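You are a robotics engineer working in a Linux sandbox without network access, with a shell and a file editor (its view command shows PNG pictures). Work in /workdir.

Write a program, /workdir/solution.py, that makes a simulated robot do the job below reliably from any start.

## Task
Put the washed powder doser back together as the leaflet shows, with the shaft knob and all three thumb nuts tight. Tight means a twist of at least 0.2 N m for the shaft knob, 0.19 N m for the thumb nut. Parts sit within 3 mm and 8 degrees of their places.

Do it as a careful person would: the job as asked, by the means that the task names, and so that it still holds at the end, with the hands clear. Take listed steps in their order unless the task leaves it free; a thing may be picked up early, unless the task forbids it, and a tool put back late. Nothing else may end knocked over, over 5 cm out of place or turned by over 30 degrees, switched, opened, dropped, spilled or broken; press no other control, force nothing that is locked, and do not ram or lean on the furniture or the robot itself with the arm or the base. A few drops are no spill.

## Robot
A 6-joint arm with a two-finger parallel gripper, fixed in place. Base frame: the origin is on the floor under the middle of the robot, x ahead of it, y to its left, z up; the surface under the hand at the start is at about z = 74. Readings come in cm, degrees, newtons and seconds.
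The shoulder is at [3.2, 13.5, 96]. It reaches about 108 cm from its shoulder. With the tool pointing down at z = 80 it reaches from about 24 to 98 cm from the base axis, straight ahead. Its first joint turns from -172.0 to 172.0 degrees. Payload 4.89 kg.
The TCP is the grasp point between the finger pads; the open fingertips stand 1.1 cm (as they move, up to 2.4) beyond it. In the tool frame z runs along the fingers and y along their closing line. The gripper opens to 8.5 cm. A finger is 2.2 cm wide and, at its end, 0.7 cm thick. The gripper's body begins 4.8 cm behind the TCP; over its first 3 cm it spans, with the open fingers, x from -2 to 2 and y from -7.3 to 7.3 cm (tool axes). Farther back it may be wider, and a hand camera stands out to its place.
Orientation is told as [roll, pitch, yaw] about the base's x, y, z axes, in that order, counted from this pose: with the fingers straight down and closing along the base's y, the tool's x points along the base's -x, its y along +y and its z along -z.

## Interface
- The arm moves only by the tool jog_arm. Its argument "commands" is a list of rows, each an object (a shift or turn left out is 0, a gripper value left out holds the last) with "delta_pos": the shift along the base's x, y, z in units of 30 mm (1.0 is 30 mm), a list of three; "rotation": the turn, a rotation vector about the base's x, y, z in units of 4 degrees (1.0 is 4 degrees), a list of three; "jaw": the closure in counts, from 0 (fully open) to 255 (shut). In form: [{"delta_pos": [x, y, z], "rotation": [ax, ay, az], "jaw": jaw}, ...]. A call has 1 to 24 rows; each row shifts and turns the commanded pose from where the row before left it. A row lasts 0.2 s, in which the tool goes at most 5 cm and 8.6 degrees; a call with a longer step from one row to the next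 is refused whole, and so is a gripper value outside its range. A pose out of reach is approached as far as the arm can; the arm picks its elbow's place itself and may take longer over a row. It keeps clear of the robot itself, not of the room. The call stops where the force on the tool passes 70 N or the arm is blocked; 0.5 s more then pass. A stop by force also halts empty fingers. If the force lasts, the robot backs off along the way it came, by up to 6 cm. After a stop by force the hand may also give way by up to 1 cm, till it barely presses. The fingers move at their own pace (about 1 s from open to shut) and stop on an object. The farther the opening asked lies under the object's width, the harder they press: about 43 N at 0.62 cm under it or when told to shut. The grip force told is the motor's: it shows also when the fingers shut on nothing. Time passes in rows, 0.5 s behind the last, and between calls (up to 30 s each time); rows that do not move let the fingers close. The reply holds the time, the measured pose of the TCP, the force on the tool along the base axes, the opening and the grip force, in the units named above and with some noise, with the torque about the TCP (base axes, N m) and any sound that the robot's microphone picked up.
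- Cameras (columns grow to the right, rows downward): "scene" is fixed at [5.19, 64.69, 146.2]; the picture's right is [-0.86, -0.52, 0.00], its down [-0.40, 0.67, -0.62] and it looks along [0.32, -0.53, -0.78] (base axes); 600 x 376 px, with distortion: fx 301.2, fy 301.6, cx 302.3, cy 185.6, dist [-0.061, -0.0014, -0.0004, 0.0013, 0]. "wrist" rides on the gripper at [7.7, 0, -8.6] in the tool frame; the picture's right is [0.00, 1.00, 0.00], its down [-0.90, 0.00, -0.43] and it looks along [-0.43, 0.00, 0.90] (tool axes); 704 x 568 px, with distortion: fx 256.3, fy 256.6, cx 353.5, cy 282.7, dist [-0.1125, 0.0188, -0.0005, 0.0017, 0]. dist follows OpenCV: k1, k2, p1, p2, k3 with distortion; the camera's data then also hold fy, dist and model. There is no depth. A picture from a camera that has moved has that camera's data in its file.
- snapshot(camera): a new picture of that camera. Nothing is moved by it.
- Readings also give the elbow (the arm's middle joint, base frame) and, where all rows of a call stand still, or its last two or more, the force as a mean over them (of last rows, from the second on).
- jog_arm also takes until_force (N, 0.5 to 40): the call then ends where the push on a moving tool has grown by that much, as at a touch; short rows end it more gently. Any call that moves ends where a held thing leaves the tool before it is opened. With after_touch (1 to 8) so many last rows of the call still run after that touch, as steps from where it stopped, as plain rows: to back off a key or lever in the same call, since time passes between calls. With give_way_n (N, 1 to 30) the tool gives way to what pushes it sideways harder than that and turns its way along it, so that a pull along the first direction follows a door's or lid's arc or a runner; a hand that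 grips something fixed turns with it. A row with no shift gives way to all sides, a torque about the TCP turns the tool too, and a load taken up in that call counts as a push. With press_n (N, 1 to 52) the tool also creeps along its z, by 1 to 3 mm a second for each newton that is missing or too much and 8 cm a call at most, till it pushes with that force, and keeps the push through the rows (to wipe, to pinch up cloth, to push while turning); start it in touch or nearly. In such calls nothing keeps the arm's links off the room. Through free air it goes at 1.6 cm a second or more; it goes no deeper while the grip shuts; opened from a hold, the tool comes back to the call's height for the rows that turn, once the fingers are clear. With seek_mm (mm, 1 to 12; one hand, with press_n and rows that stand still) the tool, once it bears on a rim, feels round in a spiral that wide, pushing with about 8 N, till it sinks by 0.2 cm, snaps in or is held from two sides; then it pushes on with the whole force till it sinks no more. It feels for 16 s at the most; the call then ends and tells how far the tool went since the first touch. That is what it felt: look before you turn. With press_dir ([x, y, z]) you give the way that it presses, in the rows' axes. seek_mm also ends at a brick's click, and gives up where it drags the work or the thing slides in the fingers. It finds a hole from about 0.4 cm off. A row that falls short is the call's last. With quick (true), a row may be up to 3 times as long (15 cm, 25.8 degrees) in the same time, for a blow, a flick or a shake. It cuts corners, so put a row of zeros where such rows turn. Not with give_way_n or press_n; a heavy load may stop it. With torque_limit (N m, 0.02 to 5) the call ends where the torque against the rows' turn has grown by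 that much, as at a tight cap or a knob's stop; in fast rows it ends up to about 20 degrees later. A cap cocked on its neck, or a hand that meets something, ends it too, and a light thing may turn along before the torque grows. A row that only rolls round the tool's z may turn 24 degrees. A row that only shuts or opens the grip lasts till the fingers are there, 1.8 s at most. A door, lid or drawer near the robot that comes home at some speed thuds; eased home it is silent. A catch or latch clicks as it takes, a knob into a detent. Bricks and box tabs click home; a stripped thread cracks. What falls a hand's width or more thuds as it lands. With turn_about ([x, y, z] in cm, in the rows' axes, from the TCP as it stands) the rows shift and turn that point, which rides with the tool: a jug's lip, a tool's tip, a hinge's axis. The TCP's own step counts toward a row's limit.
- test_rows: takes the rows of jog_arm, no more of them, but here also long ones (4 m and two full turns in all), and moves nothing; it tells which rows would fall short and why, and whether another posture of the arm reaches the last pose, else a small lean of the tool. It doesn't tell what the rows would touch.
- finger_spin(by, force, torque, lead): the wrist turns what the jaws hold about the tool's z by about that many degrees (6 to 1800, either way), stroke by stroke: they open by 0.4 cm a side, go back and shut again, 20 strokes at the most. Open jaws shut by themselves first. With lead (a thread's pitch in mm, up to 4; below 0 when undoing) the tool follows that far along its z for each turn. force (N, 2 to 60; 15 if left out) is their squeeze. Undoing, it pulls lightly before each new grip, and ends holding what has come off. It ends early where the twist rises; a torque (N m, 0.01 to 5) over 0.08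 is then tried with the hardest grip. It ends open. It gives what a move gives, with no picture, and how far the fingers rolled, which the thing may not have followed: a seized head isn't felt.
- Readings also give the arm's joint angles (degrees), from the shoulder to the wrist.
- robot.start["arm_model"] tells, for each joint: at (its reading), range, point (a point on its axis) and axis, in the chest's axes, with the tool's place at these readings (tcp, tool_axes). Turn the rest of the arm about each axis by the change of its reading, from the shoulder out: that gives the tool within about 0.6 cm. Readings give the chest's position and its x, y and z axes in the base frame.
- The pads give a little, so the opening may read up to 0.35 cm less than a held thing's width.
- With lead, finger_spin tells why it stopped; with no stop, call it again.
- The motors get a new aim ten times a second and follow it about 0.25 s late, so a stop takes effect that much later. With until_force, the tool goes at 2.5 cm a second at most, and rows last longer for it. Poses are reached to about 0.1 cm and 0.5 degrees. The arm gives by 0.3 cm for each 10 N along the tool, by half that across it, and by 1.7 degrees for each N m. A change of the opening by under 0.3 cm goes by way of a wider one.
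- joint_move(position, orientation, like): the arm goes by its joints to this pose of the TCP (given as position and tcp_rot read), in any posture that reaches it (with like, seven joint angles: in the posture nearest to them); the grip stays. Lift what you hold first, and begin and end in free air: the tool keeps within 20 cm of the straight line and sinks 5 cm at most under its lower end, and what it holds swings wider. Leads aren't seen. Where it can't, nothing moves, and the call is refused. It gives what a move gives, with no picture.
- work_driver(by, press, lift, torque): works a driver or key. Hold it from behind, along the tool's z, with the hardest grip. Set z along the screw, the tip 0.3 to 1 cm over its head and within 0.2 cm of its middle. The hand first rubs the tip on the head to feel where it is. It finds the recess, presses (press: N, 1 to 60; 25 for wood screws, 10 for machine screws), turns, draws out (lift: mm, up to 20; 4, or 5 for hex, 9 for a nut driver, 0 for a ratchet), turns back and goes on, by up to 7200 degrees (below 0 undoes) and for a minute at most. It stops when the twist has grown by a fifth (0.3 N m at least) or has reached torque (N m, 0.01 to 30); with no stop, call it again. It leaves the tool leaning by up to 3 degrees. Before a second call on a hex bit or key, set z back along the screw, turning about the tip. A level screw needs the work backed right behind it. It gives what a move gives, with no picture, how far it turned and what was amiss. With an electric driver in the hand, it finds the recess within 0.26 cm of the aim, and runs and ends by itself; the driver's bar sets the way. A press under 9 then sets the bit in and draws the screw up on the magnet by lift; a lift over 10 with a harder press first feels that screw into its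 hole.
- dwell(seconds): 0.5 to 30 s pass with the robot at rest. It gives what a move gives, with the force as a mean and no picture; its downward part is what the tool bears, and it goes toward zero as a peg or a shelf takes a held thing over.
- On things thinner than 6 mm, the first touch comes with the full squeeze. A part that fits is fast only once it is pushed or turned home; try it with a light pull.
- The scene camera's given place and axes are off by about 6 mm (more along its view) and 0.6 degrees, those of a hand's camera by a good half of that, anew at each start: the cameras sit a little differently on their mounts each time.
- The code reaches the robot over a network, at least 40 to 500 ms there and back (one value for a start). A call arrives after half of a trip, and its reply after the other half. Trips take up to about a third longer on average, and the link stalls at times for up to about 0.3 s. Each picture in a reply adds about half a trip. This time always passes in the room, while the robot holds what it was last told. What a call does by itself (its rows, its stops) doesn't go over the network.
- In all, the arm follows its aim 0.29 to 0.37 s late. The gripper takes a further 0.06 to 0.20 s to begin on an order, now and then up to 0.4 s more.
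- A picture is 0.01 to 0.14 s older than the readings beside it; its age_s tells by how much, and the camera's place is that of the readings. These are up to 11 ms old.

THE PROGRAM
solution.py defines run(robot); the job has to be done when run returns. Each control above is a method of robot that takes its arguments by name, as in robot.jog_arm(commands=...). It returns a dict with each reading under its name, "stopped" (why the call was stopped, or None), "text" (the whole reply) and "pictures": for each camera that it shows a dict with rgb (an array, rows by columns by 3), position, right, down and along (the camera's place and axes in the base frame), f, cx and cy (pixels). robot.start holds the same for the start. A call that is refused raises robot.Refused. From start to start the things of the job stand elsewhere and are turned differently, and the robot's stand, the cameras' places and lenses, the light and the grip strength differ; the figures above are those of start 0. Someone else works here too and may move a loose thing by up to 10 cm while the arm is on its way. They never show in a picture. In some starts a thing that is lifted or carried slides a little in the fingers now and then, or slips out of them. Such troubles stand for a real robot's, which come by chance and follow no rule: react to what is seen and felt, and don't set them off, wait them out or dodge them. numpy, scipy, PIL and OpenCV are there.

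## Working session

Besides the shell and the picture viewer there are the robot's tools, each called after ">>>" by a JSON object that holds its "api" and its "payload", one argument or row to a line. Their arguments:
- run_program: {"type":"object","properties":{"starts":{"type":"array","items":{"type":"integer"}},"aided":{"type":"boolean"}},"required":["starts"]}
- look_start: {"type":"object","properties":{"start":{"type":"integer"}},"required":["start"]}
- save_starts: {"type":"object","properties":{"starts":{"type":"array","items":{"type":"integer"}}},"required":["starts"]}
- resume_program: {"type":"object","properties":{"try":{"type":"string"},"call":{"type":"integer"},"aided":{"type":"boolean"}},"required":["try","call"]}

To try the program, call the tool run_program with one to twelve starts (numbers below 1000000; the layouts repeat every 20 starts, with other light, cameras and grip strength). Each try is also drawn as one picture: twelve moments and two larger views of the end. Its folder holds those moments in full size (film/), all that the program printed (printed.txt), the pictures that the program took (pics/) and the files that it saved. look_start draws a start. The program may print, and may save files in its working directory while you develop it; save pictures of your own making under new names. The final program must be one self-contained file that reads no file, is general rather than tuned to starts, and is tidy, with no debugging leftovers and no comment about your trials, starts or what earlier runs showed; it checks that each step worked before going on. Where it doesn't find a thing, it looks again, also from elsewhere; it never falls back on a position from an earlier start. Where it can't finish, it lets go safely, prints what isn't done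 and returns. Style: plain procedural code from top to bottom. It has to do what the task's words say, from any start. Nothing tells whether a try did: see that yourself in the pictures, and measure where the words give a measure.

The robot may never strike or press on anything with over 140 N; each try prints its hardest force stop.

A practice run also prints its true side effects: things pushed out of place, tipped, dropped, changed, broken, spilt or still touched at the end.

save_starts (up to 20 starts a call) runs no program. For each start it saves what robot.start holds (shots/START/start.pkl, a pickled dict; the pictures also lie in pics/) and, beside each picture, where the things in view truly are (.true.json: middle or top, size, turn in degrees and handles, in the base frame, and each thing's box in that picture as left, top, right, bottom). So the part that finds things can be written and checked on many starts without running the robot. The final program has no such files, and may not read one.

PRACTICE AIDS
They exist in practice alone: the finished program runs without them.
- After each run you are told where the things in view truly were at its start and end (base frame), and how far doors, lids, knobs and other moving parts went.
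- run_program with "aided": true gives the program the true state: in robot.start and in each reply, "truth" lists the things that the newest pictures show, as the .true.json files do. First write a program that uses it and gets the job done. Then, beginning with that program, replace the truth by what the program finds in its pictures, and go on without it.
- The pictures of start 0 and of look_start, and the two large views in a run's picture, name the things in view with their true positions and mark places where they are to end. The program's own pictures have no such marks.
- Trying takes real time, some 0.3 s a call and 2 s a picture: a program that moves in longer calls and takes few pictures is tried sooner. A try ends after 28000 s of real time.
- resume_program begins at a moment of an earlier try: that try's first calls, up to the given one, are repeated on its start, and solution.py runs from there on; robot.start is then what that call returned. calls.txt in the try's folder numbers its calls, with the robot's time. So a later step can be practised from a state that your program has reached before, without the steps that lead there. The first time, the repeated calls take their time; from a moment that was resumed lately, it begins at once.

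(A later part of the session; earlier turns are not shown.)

```bash
cd /workdir; cat src/a_core.py src/b_pic.py src/c_fit.py
```

```text
"""Assembles the powder doser in the order of its leaflet.

Lengths are in cm, angles in degrees, forces in N. A pose is a pair (place, rotation matrix).
The doser's frame has its origin on the table under the shaft, x away from the label, y to the left.
"""
from itertools import product
from types import SimpleNamespace

import cv2
import numpy as np
from scipy.spatial import Delaunay, cKDTree
from scipy.spatial.transform import Rotation

TABLE = 74.0
UP = np.array([0.0, 0.0, 1.0])
FINGERS_DOWN = np.diag([-1.0, 1.0, -1.0])
CAMERA_IN_TOOL = np.array([7.68, 0.0, -8.58])
CAMERA_SLANT = 25.5
FULL_OPENING = 8.53
SPARE = 0.9

S = SimpleNamespace()


class Hitch(Exception):
    """A step didn't go as planned."""


# ---------------------------------------------------------------- geometry

def turn(vector):
    return Rotation.from_rotvec(np.radians(vector)).as_matrix()


def turn_vector(R):
    return np.degrees(Rotation.from_matrix(R).as_rotvec())


def about_z(angle):
    return turn([0, 0, angle])


def heading(vector):
    return np.degrees(np.arctan2(vector[1], vector[0]))


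def wrap(angle, period=360):
    return (angle + period / 2) % period - period / 2


def unit(vectors):
    return vectors / np.maximum(np.linalg.norm(vectors, axis=-1, keepdims=True), 1e-9)


def apart(a, b):
    return float(np.hypot(a[0] - b[0], a[1] - b[1]))


def tilt_of(R):
    return np.degrees(np.arccos(np.clip(R[2, 2], -1, 1)))


def compose(a, b):
    return a[0] + a[1] @ b[0], a[1] @ b[1]


def invert(a):
    return -a[1].T @ a[0], a[1].T


def place(pose, points):
    return pose[0] + np.asarray(points, float) @ pose[1].T


def level_pose(x, y, z, yaw=0.0):
    return np.array([x, y, z], float), about_z(yaw)


def tool_axes(yaw, lean=0.0):
    """The tool with its camera behind it as seen along yaw, the fingers leaning ahead by lean."""
    return about_z(yaw) @ turn([0, -lean, 0]) @ FINGERS_DOWN


def tip_depth(width):
    """How far the fingertips stand beyond the TCP at this opening."""
    return 2.4 + 5.715 * (np.sqrt(1 - (width / 11.43 - 0.105) ** 2) - 0.9945)


def box_corners(x, y, z):
    return np.array([[a, b, c] for a in x for b in y for c in z], float)


# ---------------------------------------------------------------- pictures

def make_view(picture, width=None):
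    """A picture with what is needed to measure in it; width is the opening, for the wrist camera."""
    view = SimpleNamespace(
        image=np.array(picture["rgb"][:480], np.uint8), width=width, on_wrist=width is not None, maps={},
        origin=np.array(picture["position"], float),
        axes=Rotation.from_matrix(np.c_[picture["right"], picture["down"], picture["along"]]).as_matrix(),
        focal=np.array([picture["f"], picture.get("fy", picture["f"])]),
        centre=np.array([picture["cx"], picture["cy"]]),
        dist=np.array(picture.get("dist", [0] * 5), float))
    if view.on_wrist:
        R = view.axes @ (turn([0, -CAMERA_SLANT, 0]) @ about_z(90)).T
        view.tool = view.origin - R @ CAMERA_IN_TOOL, R
    view.free = free_of_gripper(view)
    view.colour = balanced(view)
    return view


def camera_pose(view, mount=None):
    if not view.on_wrist:
        return view.origin, view.axes
    mount = S.mount if mount is None else mount
    return view.origin + view.axes @ mount[:3], view.axes @ turn(mount[3:])


def project(view, points, mount=None):
    """Pixels of points; those that the lens can't see come out far off the picture."""
    origin, axes = camera_pose(view, mount)
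    q = (points - origin) @ axes
    depth = np.maximum(q[..., 2], 1e-3)
    x, y = q[..., 0] / depth, q[..., 1] / depth
    k1, k2, p1, p2, k3 = view.dist
    r2 = np.minimum(x * x + y * y, 5.0)
    gain = 1 + r2 * (k1 + r2 * (k2 + r2 * k3))
    u = x * gain + 2 * p1 * x * y + p2 * (r2 + 2 * x * x)
    v = y * gain + 2 * p2 * x * y + p1 * (r2 + 2 * y * y)
    return np.clip(np.stack([u, v], -1) * view.focal + view.centre, -5000, 5000)


def on_plane(view, pixels, z):
    """Where the rays through these pixels meet the level z."""
    K = np.array([[view.focal[0], 0, view.centre[0]], [0, view.focal[1], view.centre[1]], [0, 0, 1]])
    flat = cv2.undistortPointsIter(np.array(pixels, float).reshape(-1, 1, 2), K, view.dist, None, None,
                                   (cv2.TERM_CRITERIA_COUNT, 25, 0)).reshape(-1, 2)
    origin, axes = camera_pose(view)
    rays = np.c_[flat, np.ones(len(flat))] @ axes.T
    return origin + rays * ((z - origin[2]) / np.minimum(rays[:, 2:], -1e-3))


def sample(image, pixels, how=cv2.INTER_LINEAR):
    grid = pixels.reshape(-1, 1, 2) if pixels.ndim == 2 else pixels
    values = cv2.remap(image, grid.astype(np.float32), None, how)
    return values.reshape(pixels.shape[:-1] + image.shape[2:]).astype(np.float32)


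def sees(view, pixels):
    return sample(view.free, pixels) > 252 if len(pixels) else np.zeros(0, bool)


def free_of_gripper(view):
    """255 where the picture shows the room, 0 where it shows the gripper."""
    free = np.full(view.image.shape[:2], 255, np.uint8)
    if view.on_wrist:
        half, tip = view.width / 2, tip_depth(view.width)
        pad = box_corners((-1.1, 1.1), (half - 0.05, half + 0.8), (tip - 4, tip))
        back = box_corners((-1.35, 1.35), (half + 0.4, half + 1.5), (tip - 4, tip - 1.3))
        link = np.r_[box_corners((-2, 2), (half, half + 3.1), (tip - 5.6, tip - 3.7)),
                     box_corners((-2, 2), (0.6, 7.0), (-8.0, -7.0))]
        palm = box_corners((-3.1, 3.1), (0, 4), (-8.0, -6.2))
        for corners in (pad, back, link, palm):
            for side in (1, -1):
                pixels = project(view, place(view.tool, corners * [1, side, 1]))
                cv2.fillConvexPoly(free, cv2.convexHull(pixels.astype(np.int32)), 0)
    free[[0, -1]] = free[:, [0, -1]] = 0
    margin = 7 if S.calibrated or not view.on_wrist else 27
    return cv2.erode(free, np.ones((margin, margin), np.uint8))


def greenness(colour):
    return (colour[..., 1] - (colour[..., 0] + colour[..., 2]) / 2) / (colour.sum(-1) + 30)


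def balanced(view):
    """The picture scaled so that the green table has its usual colour."""
    smooth = cv2.GaussianBlur(view.image.astype(np.float32), (0, 0), 0.7)
    some = smooth[::4, ::4][view.free[::4, ::4] > 0]
    green = greenness(some)
    table = some[(green > 0.035) & (green < 0.16) & (some[:, 1] > 35)]
    gain = np.array([92, 120, 96]) / np.median(table, 0) if len(table) > 200 else 1
    return np.clip(smooth * np.float32(gain) + 0.5, 0, 255).astype(np.uint8)


def plan_grid(middle, half, step):
    """The x, y of a square of cells around middle, as an array of rows by columns by 2."""
    line = np.arange(-half, half + step / 2, step)
    return np.stack(np.meshgrid(middle[0] + line, middle[1] + line), -1)


def plan_view(view, grid, z):
    """The picture laid onto the level z: its colours, and where it shows that level."""
    pixels = project(view, np.dstack([grid, np.full(grid.shape[:2], z)]))
    return sample(view.colour, pixels), sees(view, pixels)


def ramp(values, low, high):
    return np.clip((values - low) / (high - low), 0, 1).astype(np.float32)


def spread(image, kernel):
    return cv2.filter2D(image.astype(np.float32), -1, kernel.astype(np.float32), borderType=cv2.BORDER_CONSTANT)


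def mean_under(values, seen, kernel):
    """The mean of the seen values under a stencil, and the share of the stencil that was seen."""
    share = spread(seen, kernel / kernel.sum())
    return spread(values * seen, kernel / kernel.sum()) / np.maximum(share, 0.05), share


def table_colour(colour):
    green = greenness(colour)
    return (ramp(green, 0.025, 0.05) * ramp(green, 0.2, 0.15) * ramp(colour[..., 1], 20, 40)
            * (colour[..., 1] > 1.05 * colour[..., 0]))


def pale_colour(colour):
    return ramp(greenness(colour), 0.05, 0.025) * ramp(colour.min(-1), 70, 100)


def spot_doser(view, middle, half):
    """The best match for the doser's pale plate on the green table: its score and rough pose."""
    step = 0.5
    grid = plan_grid(middle, half, step)
    colour, seen = plan_view(view, grid, TABLE + 4)
    pale, table, light = pale_colour(colour), table_colour(colour), np.log(colour.sum(-1) + 30)
    stencil = plan_grid((0, 0), 19, step)
    radius = np.linalg.norm(stencil, axis=-1)
    inner, _ = mean_under(light, seen, (radius > 5) & (radius < 7))
    outer, _ = mean_under(light, seen, (radius > 7.6) & (radius < 8.5))
    best = 0, None
    for yaw in range(0, 180, 5):
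        u, v = np.moveaxis(np.abs(stencil @ about_z(yaw)[:2, :2]), -1, 0)
        outside = np.maximum(u - 8.5, v - 12.5)
        plate, share = mean_under(pale, seen, outside < -0.3)
        border, _ = mean_under(table, seen, (outside > 0.3) & (outside < 2.5))
        score = plate ** 2 * border * ramp(share, 0.3, 0.9) * (0.5 + 0.5 * ramp(inner - outer, 0, 0.15))
        cell = np.unravel_index(score.argmax(), score.shape)
        if score[cell] > best[0]:
            best = float(score[cell]), level_pose(*grid[cell], TABLE, yaw)
    return best


# ---------------------------------------------------------------- shapes, and fitting them to pictures

# Colour mixes that are high on a thing and low beside it; ANY takes every change of colour.
ANY, LIGHT, DARK, PALE = (0, 0, 0), (0.6, 0.6, 0.6), (-0.6, -0.6, -0.6), (0.9, -0.2, 0.9)
BLUE, RED, YELLOW, GREEN = (-0.6, -0.5, 1.1), (1.1, -0.7, -0.3), (1.0, 0.1, -1.1), (-1.4, 1.2, -0.2)


def wall_edges(points, normals, low, high, mix):
    """The top and foot of an upright wall, in rows: a point, the normals of its two faces, the colour mix."""
    ones = np.ones((len(points), 1))
    return np.r_[np.c_[points, high * ones, normals, 0 * ones, ones * UP, ones * mix],
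                 np.c_[points, low * ones, normals, 0 * ones, -ones * UP, ones * mix]]


def circle(radius, low, high, mix, at=(0, 0), hole=False):
    angles = np.linspace(0, 2 * np.pi, int(16 + 11 * radius), endpoint=False)
    normals = np.c_[np.cos(angles), np.sin(angles)]
    return wall_edges(at + radius * normals, -normals if hole else normals, low, high, mix)


def polygon(corners, low, high, mix, hole=False, gap=0.5):
    corners, rows = np.array(corners, float), []
    sides = np.roll(corners, -1, 0) - corners
    normals = unit(sides[:, ::-1] * [1, -1]) * (-1 if hole else 1)
    for corner, side, normal, before in zip(corners, sides, normals, np.roll(normals, 1, 0)):
        count = max(2, int(np.linalg.norm(side) / gap))
        steps = (np.arange(count)[:, None] + 1) / (count + 1)
        rows.append(wall_edges(corner + steps * side, np.tile(normal, (count, 1)), low, high, mix))
        if not hole:
            rows += [np.r_[corner, z, normal, 0, before, 0, mix] for z in np.arange(low + gap, high - gap / 2, gap)]
    return np.vstack(rows)


def rectangle(half_x, half_y):
    return [(half_x, -half_y), (half_x, half_y), (-half_x, half_y), (-half_x, -half_y)]


def six_round(radius, first=0):
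    return [radius * about_z(first + 60 * k)[:2, 0] for k in range(6)]


def star(low, high):
    angles = np.linspace(0, 2 * np.pi, 48, endpoint=False)
    points = (1.5 + 0.14 * np.cos(6 * angles))[:, None] * np.c_[np.cos(angles), np.sin(angles)]
    along = unit(np.roll(points, -1, 0) - np.roll(points, 1, 0))
    return wall_edges(points, np.c_[along[:, 1], -along[:, 0]], low, high, DARK)


def marking(corners, at, R, mix):
    """A flat figure on a face, in rows: a point, the face's normal, the way out of the figure, the colour mix."""
    points, out, face, mixes = np.split(polygon(corners, 0, 0, mix, gap=0.25), 4, axis=1)
    return np.c_[place((at, R), points), face @ R.T, out @ R.T, mixes][face[:, 2] > 0]


def shape(*outlines, posts=(), marks=(), pieces=()):
    """posts are round columns (x, y, radius, foot, top); pieces are convex bodies (corners, colour mix)."""
    edges, marks = (np.vstack([np.empty((0, 12)), *rows]) for rows in (outlines, marks))
    return SimpleNamespace(edges=edges, posts=posts, marks=marks, pieces=pieces)


def rim(radius, count=36):
    angles = np.linspace(0, 2 * np.pi, count, endpoint=False)
    return radius * np.c_[np.cos(angles), np.sin(angles)]


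def drum(*profile, at=(0, 0)):
    """The corners of a round piece, given as (radius, height) pairs."""
    return np.vstack([np.c_[at + rim(radius), np.full(36, z)] for radius, z in profile])


def round_marks(radius, height, mix):
    """A round figure on the foot and on the top of a part."""
    corners = rim(radius, int(6 + 9 * radius))
    return [marking(corners, z * UP, turn([roll, 0, 0]), mix) for z, roll in ((0, 180), (height, 0))]


POCKETS = six_round(4.8)
WIPER_POST, BRIDGE_POSTS, HOPPER_SEAT = (-4.0, 10.0), ((4.8, 10.0), (4.8, -10.0)), (4.8, 0.0)
WIPER_HOLE = -3.05
BRIDGE_RIM = [(11.6, -1.4), (11.6, 1.4), (10.8, 2.2), (-10.8, 2.2),
              (-11.6, 1.4), (-11.6, -1.4), (-10.8, -2.2), (10.8, -2.2)]

SHAPES = {
    "doser": shape(polygon(rectangle(8.5, 12.5), 3.9, 3.9, PALE), circle(7.37, 4.5, 4.5, LIGHT),
                   posts=[(*WIPER_POST, 1.0, 5.5, 10), *[(*at, 0.8, 5.5, 11) for at in BRIDGE_POSTS]]),
    "white disc": shape(circle(7.2, 0.05, 0.97, PALE), *[circle(1.645, 0.1, 0.9, PALE, at, True) for at in POCKETS]),
    "blue disc": shape(circle(7.2, 0.1, 0.75, BLUE), *[circle(1.645, 0.2, 0.7, BLUE, at, True) for at in POCKETS]),
    "ring": shape(circle(1.6, 0.12, 1.17, RED), circle(0.94, 1.17, 1.17, RED, hole=True)),
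    "sleeve": shape(circle(1.6, 4.57, 4.57, LIGHT), circle(1.37, 4.57, 4.57, LIGHT, hole=True)),
    "knob": shape(star(1.0, 2.05)),
    "nut": shape(circle(1.2, 0.44, 1.57, YELLOW)),
    "wiper": shape(polygon(rectangle(4.35, 1.1), 0, 1.2, GREEN, gap=0.25), marks=[
        marking(six_round(0.8, 30), (WIPER_HOLE, 0, 1.2), np.eye(3), DARK),
        marking(six_round(0.8, 30), (WIPER_HOLE, 0, 0), turn([180, 0, 0]), DARK),
        *[marking(rectangle(1.8, 0.6), (2.2, 0.15 * side, -0.6), turn([-90 * side, 0, 0]), DARK) for side in (1, -1)]]),
    "bridge": shape(polygon(BRIDGE_RIM, 0.95, 0.95, PALE), circle(1.67, 0.8, 0.95, PALE, hole=True),
                    *[circle(0.47, 0.9, 0.9, PALE, (x, 0), True) for x in (-10, 10)]),
    "hopper": shape(circle(4.6, 11.3, 11.3, PALE), circle(4.28, 11.3, 11.3, LIGHT, hole=True)),
    "screen": shape(circle(4.2, 0.43, 0.5, PALE)),
    "lid": shape(circle(4.7, 0.72, 0.98, YELLOW)),
}

# The parts as they look from any side.
WHOLES = {
    **SHAPES,
    "sleeve": shape(pieces=[(drum((1.6, 0), (1.6, 4.6)), ANY)],
                    marks=round_marks(1.6, 4.6, LIGHT) + round_marks(1.37, 4.6, DARK)),
    "ring": shape(pieces=[(drum((1.6, 0.03), (1.6, 1.17)), RED)]),
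    "nut": shape(pieces=[(drum((1.21, 0.46), (1.21, 1.6)), YELLOW), (drum((0.87, 0), (0.87, 0.5)), YELLOW)],
                 marks=round_marks(0.5, 1.6, DARK)),
    "knob": shape(pieces=[(drum((1.4, 0), (1.4, 0.8)), ANY), (drum((1.36, 0.8), (1.36, 2.1)), DARK),
                          *[(drum((0.4, 0.95), (0.4, 2.05), at=at), DARK) for at in six_round(1.24)]],
                  marks=round_marks(1.44, 2.2, LIGHT)[:1]),
    "hopper": shape(pieces=[(drum((1.6, 0), (1.6, 2.9)), ANY), (drum((2.05, 2.7), (2.05, 3.2)), ANY),
                            (drum((1.56, 3.2), (4.45, 7.1), (4.45, 11)), ANY), (drum((4.6, 10.9), (4.6, 11.2)), ANY)],
                    marks=round_marks(4.28, 11.3, DARK)[1:]),
}


def silhouette(view, pieces, pose, mount):
    """Points on the common outline of convex pieces, in rows: the point, the way along the outline, the colour mix."""
    hulls, rows = [], []
    for corners, mix in pieces:
        pixels = project(view, place(pose, corners), mount)
        order = cv2.convexHull(pixels.astype(np.float32), returnPoints=False)[:, 0]
        loop = np.r_[order, order[0]]
        lengths = np.r_[0, np.cumsum(np.linalg.norm(np.diff(pixels[loop], axis=0), axis=1))]
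        steps = np.arange(1, lengths[-1] - 1, max(3, lengths[-1] / 80))
        here, ahead = (np.stack([np.interp(steps + k, lengths, line) for line in corners[loop].T], 1) for k in (-1, 1))
        rows.append(np.c_[(here + ahead) / 2, unit(ahead - here), np.tile(mix, (len(steps), 1))])
        hulls.append(pixels[loop])
    rows = np.vstack(rows)
    pixels, outer = project(view, place(pose, rows[:, :3]), mount), np.ones(len(rows), bool)
    for hull in hulls:
        inward = unit(np.diff(hull, axis=0))[:, ::-1] * [-1, 1]
        outer &= (pixels @ inward.T - (hull[:-1] * inward).sum(1)).min(1) < 0.5
    return rows[outer]


def visible_edges(view, form, pose, mount):
    """The points of the shape's silhouette in its own frame, with their pixels, normals and colour mixes."""
    eye = place(invert(pose), camera_pose(view, mount)[0])
    points, first, second, _ = np.split(form.edges, 4, axis=1)
    grazing = ((eye - points) * first).sum(1) * ((eye - points) * second).sum(1) < 0
    facing = (unit(eye - form.marks[:, :3]) * form.marks[:, 3:6]).sum(1) > 0.55
    points, first, second, mix = np.split(np.r_[form.edges[grazing], form.marks[facing]], 4, axis=1)
    normal, along = first + second, unit(np.cross(first, second))
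    normal[grazing.sum():] = second[grazing.sum():]
    for x, y, radius, low, high in form.posts:
        toward = eye[:2] - (x, y)
        for side in (1, -1):
            out = about_z(heading(toward) + side * np.degrees(np.arccos(min(1, radius / apart(eye, (x, y))))))[:, 0]
            line = np.array([(x, y, z) + radius * out for z in np.arange(low, high, 0.15)])
            points, normal = np.r_[points, line], np.r_[normal, 0 * line + out]
            along, mix = np.r_[along, 0 * line + UP], np.r_[mix, 0 * line]
    if form.pieces:
        line, way, mixes = np.split(silhouette(view, form.pieces, pose, mount), 3, axis=1)
        points, normal = np.r_[points, line], np.r_[normal, unit(np.cross(way, line - eye))]
        along, mix = np.r_[along, way], np.r_[mix, mixes]
    pixels = project(view, place(pose, points), mount)
    way = project(view, place(pose, points + 0.02 * along), mount) - pixels
    across = unit(np.c_[way[:, 1], -way[:, 0]])
    opening = project(view, place(pose, points + 0.02 * normal), mount) - pixels
    across *= np.where((across * opening).sum(1, keepdims=True) < 0, -1, 1)
    seen = sees(view, pixels)
    return points[seen], pixels[seen], across[seen], mix[seen]


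def edge_offsets(view, pixels, across, mix, reach):
    """How far along each normal the best edge lies, in pixels, and how strong it is."""
    steps = np.arange(-reach - 1, reach + 1.01, 0.5)
    line = pixels[:, None] + steps[None, :, None] * across[:, None]
    side = 0.7 * np.c_[across[:, 1], -across[:, 0]][:, None]
    colour = (sample(view.image, line + side, cv2.INTER_CUBIC) + sample(view.image, line - side, cv2.INTER_CUBIC)) / 2
    drop = colour[:, :-2] - colour[:, 2:]
    strength = np.where(mix.any(1)[:, None], (drop * mix[:, None]).sum(2), np.linalg.norm(drop, axis=2))
    before, here, after = strength[:, :-2], strength[:, 1:-1], strength[:, 2:]
    peaks = np.where((here >= before) & (here > after), here, 0)
    best = np.arange(len(pixels)), (peaks * np.exp(-0.5 * (steps[2:-2] / reach) ** 2)).argmax(1)
    bend = np.minimum(before[best] - 2 * here[best] + after[best], -1e-6)
    return steps[2:-2][best[1]] + np.clip(0.25 * (before[best] - after[best]) / bend, -0.3, 0.3), peaks[best]


def nudged(pose, change):
    return pose[0] + change[:3], turn(change[3:6]) @ pose[1]


ON_TABLE, FREE = (1, 1, 0, 0, 0, 10), (1, 1, 1, 10, 10, 10)


def fit(views, form, pose, slack=ON_TABLE, reaches=(5, 3, 2, 1.5), mount_slack=(0,) * 6):
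    """Moves the pose (and the camera on its mount) till the shape's edges lie on those in the pictures.

    slack is how far each of the three shifts and three turns may be off. Returns the pose, the mount,
    the share of the edge points in view that found their edge, and their number.
    """
    sigma = np.r_[slack, mount_slack, 0.3].astype(float)
    state, loose = np.zeros(13), np.flatnonzero(sigma)

    def misses(x):
        now, mount = nudged(pose, x), S.mount + x[6:12]
        return np.concatenate([((project(view, place(now, points), mount) - goals) * across).sum(1) + x[12]
                               for view, points, goals, across in pairs])

    for reach in reaches:
        pairs, weights = [], []
        for view in views:
            points, pixels, across, mix = visible_edges(view, form, nudged(pose, state), S.mount + state[6:12])
            if len(points):
                offsets, strength = edge_offsets(view, pixels, across, mix, reach)
                pairs.append((view, points, pixels + offsets[:, None] * across, across))
                weights.append(ramp(strength, 3, 12))
        if not pairs:
            return pose, S.mount, 0.0, 0
        weights = np.concatenate(weights)
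        miss = misses(state)
        slopes = np.stack([(misses(state + 1e-3 * np.eye(13)[k]) - miss) / 1e-3 for k in loose], 1)
        change = np.zeros(len(loose))
        for scale in reach * np.array([1, 0.6, 0.4, 0.3, 0.25, 0.25]):
            trust = weights / (1 + ((miss + slopes @ change) / scale) ** 2) ** 2
            normal = slopes.T @ (slopes * trust[:, None]) + np.diag(sigma[loose] ** -2.0)
            change = -np.linalg.solve(normal, slopes.T @ (trust * miss) + state[loose] / sigma[loose] ** 2)
        state[loose] += change
    support = float(np.mean(weights * (np.abs(misses(state)) < 0.8)))
    return nudged(pose, state), S.mount + state[6:12], support, len(weights)
```

```bash
cd /workdir; cat src/d_find.py src/e_move.py
```

```text
# ---------------------------------------------------------------- finding the parts

def hue_band(low, high, least):
    def measure(colour):
        hue, saturation, value = np.moveaxis(cv2.cvtColor(colour, cv2.COLOR_RGB2HSV), -1, 0)
        inside = np.abs(wrap(hue - (low + high) / 2)) < (high - low) / 2
        return inside * ramp(saturation, least - 0.1, least + 0.1) * ramp(value, 30, 50)
    return measure


def black_colour(colour):
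    return ramp(colour.max(-1), 55, 35)


def holder_colour(colour):
    return ramp(colour.max(-1), 110, 90) * ramp(greenness(colour), 0.045, 0.025)


def plain_colour(colour):
    return ramp(greenness(colour), 0.058, 0.04)


def bright_line(colour):
    light = np.log(colour[..., 0] + colour[..., 2] + 30)
    return ramp(light - cv2.GaussianBlur(light, (0, 0), 2.5), 0, 0.15)


COLOURS = {"table": table_colour, "pale": pale_colour, "black": black_colour, "holder": holder_colour,
           "plain": plain_colour, "line": bright_line, "blue": hue_band(195, 235, 0.25),
           "red": hue_band(-20, 20, 0.45), "yellow": hue_band(30, 65, 0.38), "green": hue_band(122, 160, 0.5)}

COUNTS = {"lid": 1, "blue disc": 1, "white disc": 1, "screen": 1, "bridge": 1, "wiper": 1,
          "ring": 1, "nut": 3, "sleeve": 6, "hopper": 1, "knob": 1}
SIDES = {"white disc": 6, "blue disc": 6, "knob": 6, "bridge": 2, "wiper": 1}

# The room that a part takes on the table: all within FEET of its CORES.
FEET = {"lid": 4.7, "blue disc": 7.2, "white disc": 7.2, "screen": 4.2, "bridge": 2.2, "wiper": 0.8,
        "ring": 1.6, "nut": 1.2, "sleeve": 1.6, "hopper": 1.8, "knob": 1.5}
CORES = {**{kind: [(0, 0, 0)] for kind in FEET}, "bridge": [(x, 0, 0) for x in range(-9, 10)],
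         "wiper": [(x, 0, 0) for x in range(-3, 4)]}

# For each round part: its colour, and the height and radii of a ring that has this colour all round.
RINGS = {"lid": ("yellow", 0.95, 2.5, 4.5), "blue disc": ("blue", 0.8, 6.5, 7.1),
         "white disc": ("pale", 1.0, 6.5, 7.1), "hopper": ("line", 11.55, 4.3, 4.7),
         "screen": ("pale", 0.3, 2.0, 4.1), "ring": ("red", 1.2, 1.0, 1.55), "nut": ("yellow", 1.5, 0.5, 1.15),
         "sleeve": ("line", 4.6, 1.38, 1.62), "knob": ("black", 2.0, 0.5, 1.35)}


def table_view(view):
    """The view without what the doser's plate hides."""
    rows, columns = view.free.shape
    pixels, free = 8.0 * np.stack(np.meshgrid(range(columns // 8 + 2), range(rows // 8 + 2)), -1), view.free
    for z in (3.1, 3.9):
        local = place(invert(S.base), on_plane(view, pixels, TABLE + z))
        outside = (np.abs(local[:, :2]) - (8.6, 12.6)).max(1).reshape(pixels.shape[:2])
        free = free * (cv2.warpAffine(outside, 8.0 * np.eye(2, 3), (columns, rows)) > 0)
    return SimpleNamespace(**{**vars(view), "free": free})


def masked(view, points, margin):
    """The view without the places where it shows these points, each grown by this margin."""
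    free, sizes = view.free.copy(), 1 + margin * view.focal[0] / np.linalg.norm(points - view.origin, axis=1)
    for (x, y), size in zip(project(view, points), sizes):
        cv2.circle(free, (round(x), round(y)), int(size), 0, -1)
    return SimpleNamespace(**{**vars(view), "free": free})


def colour_map(view, colour):
    """0 to 255 for how much each pixel has this colour."""
    if colour not in view.maps:
        view.maps[colour] = (255 * COLOURS[colour](view.colour.astype(np.float32))).astype(np.uint8)
    return view.maps[colour]


def fused(views, grid, z, colour):
    """How much each cell of the level z has this colour, over all views, and where any of them shows it."""
    coarse = grid[0, 0] + 8 * (grid[:len(grid) // 8 + 2, :len(grid) // 8 + 2] - grid[0, 0])
    points = np.dstack([coarse, np.full(coarse.shape[:2], z)])
    total = weight = 0
    for view in views:
        nearness = (30 / np.linalg.norm(points - view.origin, axis=-1)) ** 3
        fine = cv2.warpAffine(np.dstack([project(view, points), nearness]).astype(np.float32),
                              8.0 * np.eye(2, 3), grid.shape[:2])
        share = sees(view, fine[..., :2]) * fine[..., 2]
        total, weight = total + sample(colour_map(view, colour), fine[..., :2]) * share, weight + share
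    return total / np.maximum(255 * weight, 1e-6), weight > 0


def peaks_of(score, grid, least, spacing, most=12):
    score, found = score.copy(), []
    while len(found) < most and score.max() > least:
        cell = np.unravel_index(score.argmax(), score.shape)
        found.append((float(score[cell]), cell))
        score[np.linalg.norm(grid - grid[cell], axis=-1) < spacing] = 0
    return found


def on_green(views, grid, radius):
    """Near 1 where a thing of this radius would be surrounded by the table."""
    step = grid[0, 1, 0] - grid[0, 0, 0]
    table, seen = fused(views, grid, TABLE, "table")
    far = np.linalg.norm(plan_grid((0, 0), radius + 4, step), axis=-1)
    return ramp(mean_under(table, seen, (far > radius + 0.5) & (far < radius + 4))[0], 0.2, 0.4)


def spot_round(kind, views, middle, half):
    colour, height, inner, outer = RINGS[kind]
    step, least = (0.15, 0.15 if kind == "hopper" else 0.3) if colour == "line" else (0.25, 0.5)
    grid = plan_grid(middle, half, step)
    values, seen = fused(views, grid, TABLE + height, colour)
    stencil = plan_grid((0, 0), step * round((outer + 1.6) / step), step)
    far, sector = np.linalg.norm(stencil, axis=-1), np.degrees(np.arctan2(stencil[..., 1], stencil[..., 0])) // 60
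    band = (far >= inner) & (far <= outer)
    sixths = np.sort([mean_under(values, seen, band & (sector == k))[0] for k in range(-3, 3)], axis=0)
    beside, _ = mean_under(values, seen, (far > outer + 0.5) & (far < outer + 1.5))
    score = (sixths[:3].mean(0) - beside) * on_green(views, grid, outer)
    return [(value, level_pose(*grid[cell], TABLE)) for value, cell in peaks_of(score, grid, least, outer)]


def spot_bridge(views, middle, half):
    grid, stencil = plan_grid(middle, half, 0.5), plan_grid((0, 0), 13.5, 0.5)
    values, seen = fused(views, grid, TABLE + 1, "pale")
    scores = []
    for yaw in range(0, 180, 4):
        u, v = np.moveaxis(np.abs(stencil @ about_z(yaw)[:2, :2]), -1, 0)
        outside = np.maximum(u - 11.6, v - 2.2)
        inside, share = mean_under(values, seen, outside < 0)
        beside, _ = mean_under(values, seen, (outside > 0.2) & (outside < 1.4))
        scores.append((inside - beside) * ramp(share, 0.1, 0.6))
    score, turned = np.max(scores, 0) * on_green(views, grid, 6), np.argmax(scores, 0)
    return [(value, level_pose(*grid[cell], TABLE, 4 * turned[cell]))
            for value, cell in peaks_of(score, grid, 0.4, 8, 3)]


def spot_wiper(views, middle, half):
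    grid = plan_grid(middle, half, 0.25)
    values, _ = fused(views, grid, TABLE + 2.2, "green")
    score = 3 * cv2.GaussianBlur(values, (0, 0), 8) * on_green(views, grid, 4)
    found = []
    for value, cell in peaks_of(score, grid, 0.25, 8, 3):
        near = (np.linalg.norm(grid - grid[cell], axis=-1) < 8) & (values > 0.2)
        _, axes = np.linalg.eigh(np.cov(grid[near].T, aweights=values[near]))
        ends = np.percentile(grid[near] @ axes, [3, 97], axis=0)
        found.append((value, level_pose(*(axes @ ends.mean(0)), TABLE, heading(axes[:, 1]))))
    return found


def spot(kind, views, middle, half):
    """Rough places where a part of this kind seems to stand, the likeliest first, each with its score."""
    if kind in RINGS:
        return spot_round(kind, views, middle, half)
    return (spot_bridge if kind == "bridge" else spot_wiper)(views, middle, half)


def showing(views, point, most):
    """The nearest of the views that show this point."""
    shown = [view for view in views if sees(view, project(view, point[None]))[0]]
    return sorted(shown, key=lambda view: np.linalg.norm(view.origin - point))[:most]


def table_slack(kind):
    return {"wiper": FREE, "hopper": (1, 1, 0.5, 0, 0, 0)}.get(kind, ON_TABLE)


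def measure(kind, views, rough):
    """The exact pose of a part that was spotted, and the support that the pictures give it."""
    views, guesses = showing(views, rough[0] + UP, 4), [rough]
    if SIDES.get(kind) == 6:
        guesses = [compose(rough, level_pose(0, 0, 0, yaw)) for yaw in (0, 15, 30, 45)]
    if kind == "wiper":
        lies = [((0, 0, 1.0), (0, -13, 0)), ((0, 0, 1.6), (0, 0, 0)), ((0, 0.6, 1.3), (90, 0, 0)),
                ((0, -0.6, 1.3), (-90, 0, 0))]
        guesses = [compose(compose(rough, level_pose(0, 0, 0, yaw)), (np.array(at), turn(roll)))
                   for yaw in (0, 180) for at, roll in lies]
    fits = [fit(views, SHAPES[kind], guess, table_slack(kind), (8, 5, 3, 2, 1.5)) for guess in guesses]
    pose, _, support, _ = max(fits, key=lambda result: result[2])
    return pose, support


def overlap(kind, pose, other):
    """Whether a part in this pose would stand inside the other."""
    core, others = place(pose, CORES[kind]), place(other.pose, CORES[other.kind])
    return np.linalg.norm(core[:, None, :2] - others[:, :2], axis=-1).min() < FEET[kind] + FEET[other.kind] - 0.5


def find_parts(views, middle, half):
    """Adds the parts that are still missed, and that these views show, to the loose ones."""
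    views = [table_view(view) for view in views]
    for kind in COUNTS:
        for _, rough in spot(kind, views, middle, half) if missed(kind) else ():
            if missed(kind) and not any(overlap(kind, rough, part) for part in S.loose):
                pose, support = measure(kind, views, rough)
                if support > 0.5 and not any(overlap(kind, pose, part) for part in S.loose):
                    S.loose.append(SimpleNamespace(kind=kind, pose=pose, slack=table_slack(kind)))


def missed(kind):
    return COUNTS[kind] - sum(part.kind == kind for part in S.loose + S.fitted + [S.held] if part)


# ---------------------------------------------------------------- the arm

def note(reply):
    S.p = np.array(reply["position"], float)
    S.R = Rotation.from_euler("xyz", reply["tcp_rot"], degrees=True).as_matrix() @ FINGERS_DOWN
    S.width, S.force, S.joints = reply["width"], np.array(reply["ft_force"], float), reply["joint angles"]
    S.reply = reply
    return reply["stopped"]


def aim_anew():
    S.aim, S.checks = (S.p, S.R), np.ones(6)


def jog(rows, **options):
    """Runs the rows and keeps count of the commanded pose; returns why they were stopped, or None."""
    for first in range(0, len(rows), 24):
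        stopped = note(S.robot.jog_arm(commands=rows[first:first + 24], **options))
        for step in rows[first:first + 24]:
            S.aim = nudged(S.aim, np.r_[step["delta_pos"], step["rotation"]] * (3, 3, 3, 4, 4, 4))
        if stopped or "press_n" in options or "give_way_n" in options:
            aim_anew()
        if stopped:
            return stopped
    return None


def steady():
    """Sets the count of the commanded pose right by a reading in free air, which scatters around it."""
    error = np.r_[S.p - S.aim[0], turn_vector(S.R @ S.aim[1].T)]
    log("steady", error.round(2), S.checks[:3])  #DBG
    if np.abs(error[:3]).max() > 1 or np.abs(error[3:]).max() > 3:
        aim_anew()
    else:
        S.checks = np.minimum(S.checks + 1, 8)
        S.aim = nudged(S.aim, np.clip(error, -0.25, 0.25) / S.checks)


def row(shift=(0, 0, 0), rotation=(0, 0, 0)):
    return {"delta_pos": [float(a) / 3 for a in shift], "rotation": [float(a) / 4 for a in rotation]}


def jaw_row(width):
    return {**row(), "jaw": int(np.clip(round((FULL_OPENING - width) * 30), 0, 255))}


def open_to(width):
    if abs(S.width - width) > 0.1:
        jog([jaw_row(width)])


def wrist_joints(p, R):
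    """Where the three joints of the wrist are in this pose, from the hand to the forearm."""
    wrist = p - 24.2 * R[:, 2]
    offset = wrist - S.pivot
    across = about_z(heading(offset) - np.degrees(np.arcsin(13.3 / max(np.hypot(*offset[:2]), 14))))[:, 1]
    middle = wrist - 10 * unit(np.cross(R[:, 2], across))
    return np.array([wrist, middle, middle - 13.3 * across])


def yaw_of(R):
    """The tool's yaw, its lean left aside."""
    M = R @ FINGERS_DOWN
    return np.degrees(np.arctan2(M[1, 0] - M[0, 1], M[0, 0] + M[1, 1]))


def twist(p, R):
    """How far the last joint is from its middle in this pose."""
    joints = wrist_joints(p, R)
    return heading((joints[1] - joints[0]) @ R)


def stretch(p, R):
    """The distance from shoulder to wrist in this pose; the straight arm spans 81.7."""
    return float(np.linalg.norm(wrist_joints(p, R)[2] - S.pivot))


def reachable(p, R):
    return 19 < stretch(p, R) < 81 and abs(twist(p, R)) < 166


def pulled_in(pose):
    """The pose, drawn toward the robot till it is in reach."""
    p, R = pose
    while stretch(p, R) > 81 and apart(p, S.pivot) > 40:
        p = p + 0.3 * unit((S.pivot - p) * [1, 1, 0])
    return p, R


def above(pose, height):
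    return pose[0] + height * UP, pose[1]


def backed(tool, distance):
    return tool[0] - distance * tool[1][:, 2], tool[1]


def poses_between(start, end, step):
    """The way from pose to pose: round the robot's column, and with the last joint inside its range."""
    (p0, R0), (p1, R1) = start, end
    a0, a1 = p0 - S.pivot, p1 - S.pivot
    swing = wrap(heading(a1) - heading(a0))
    yaw0, yaw1 = yaw_of(R0), yaw_of(R1)
    spin = wrap(yaw1 - yaw0)
    spin += 360 * round((twist(p1, R1) - twist(p0, R0) + swing - spin) / 360)
    lean0 = about_z(-yaw0) @ R0
    lean = turn_vector(about_z(-yaw1) @ R1 @ lean0.T)
    count = max(1, int(np.ceil(max(np.linalg.norm(p1 - p0) * (1 + abs(swing) / 500) / step,
                                   (abs(spin) + np.linalg.norm(lean)) / 8))))
    poses = []
    for t in np.linspace(0, 1, count + 1):
        p = p0 + t * (p1 - p0)
        if abs(swing) > 40:
            p = S.pivot + about_z(swing * t) @ (a0 + t * (about_z(-swing) @ a1 - a0))
        poses.append((p, about_z(yaw0 + spin * t) @ turn(lean * t) @ lean0))
    return poses


def rows_between(start, end, step):
    poses = poses_between(start, end, step)
    return [row(b[0] - a[0], turn_vector(b[1] @ a[1].T)) for a, b in zip(poses, poses[1:])]


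def move(*poses, step=4.0, rest=0):
    """Goes through the poses, pausing at each corner."""
    rows, last = [], S.aim
    for pose in poses:
        rows += ([row()] if rows else []) + rows_between(last, pose, step)
        last = pose
    stopped = jog(rows + [row()] * rest)
    if stopped:
        raise Hitch(f"the arm was {stopped}")


def advance(way, length, force, pace=0.5):
    """Goes this way by length, or till it meets this force; tells whether it did."""
    count, (p, R), checks = max(1, int(np.ceil(length / pace))), S.aim, S.checks
    stopped = jog([row(way * length / count)] * count, until_force=force)
    if stopped:
        S.aim, S.checks = (p + way * ((S.p - p) @ way), R), np.where(np.abs(np.r_[way, 0, 0, 0]) > 0.3, 1, checks)
    return bool(stopped)


def look():
    return make_view(S.robot.snapshot(camera="wrist")["pictures"]["wrist"], S.width)


def camera_at(point, yaw, lean=0.0):
    """The tool pose that puts the camera at this point."""
    R = tool_axes(yaw, lean)
    return np.array(point, float) - R @ CAMERA_IN_TOOL, R
```

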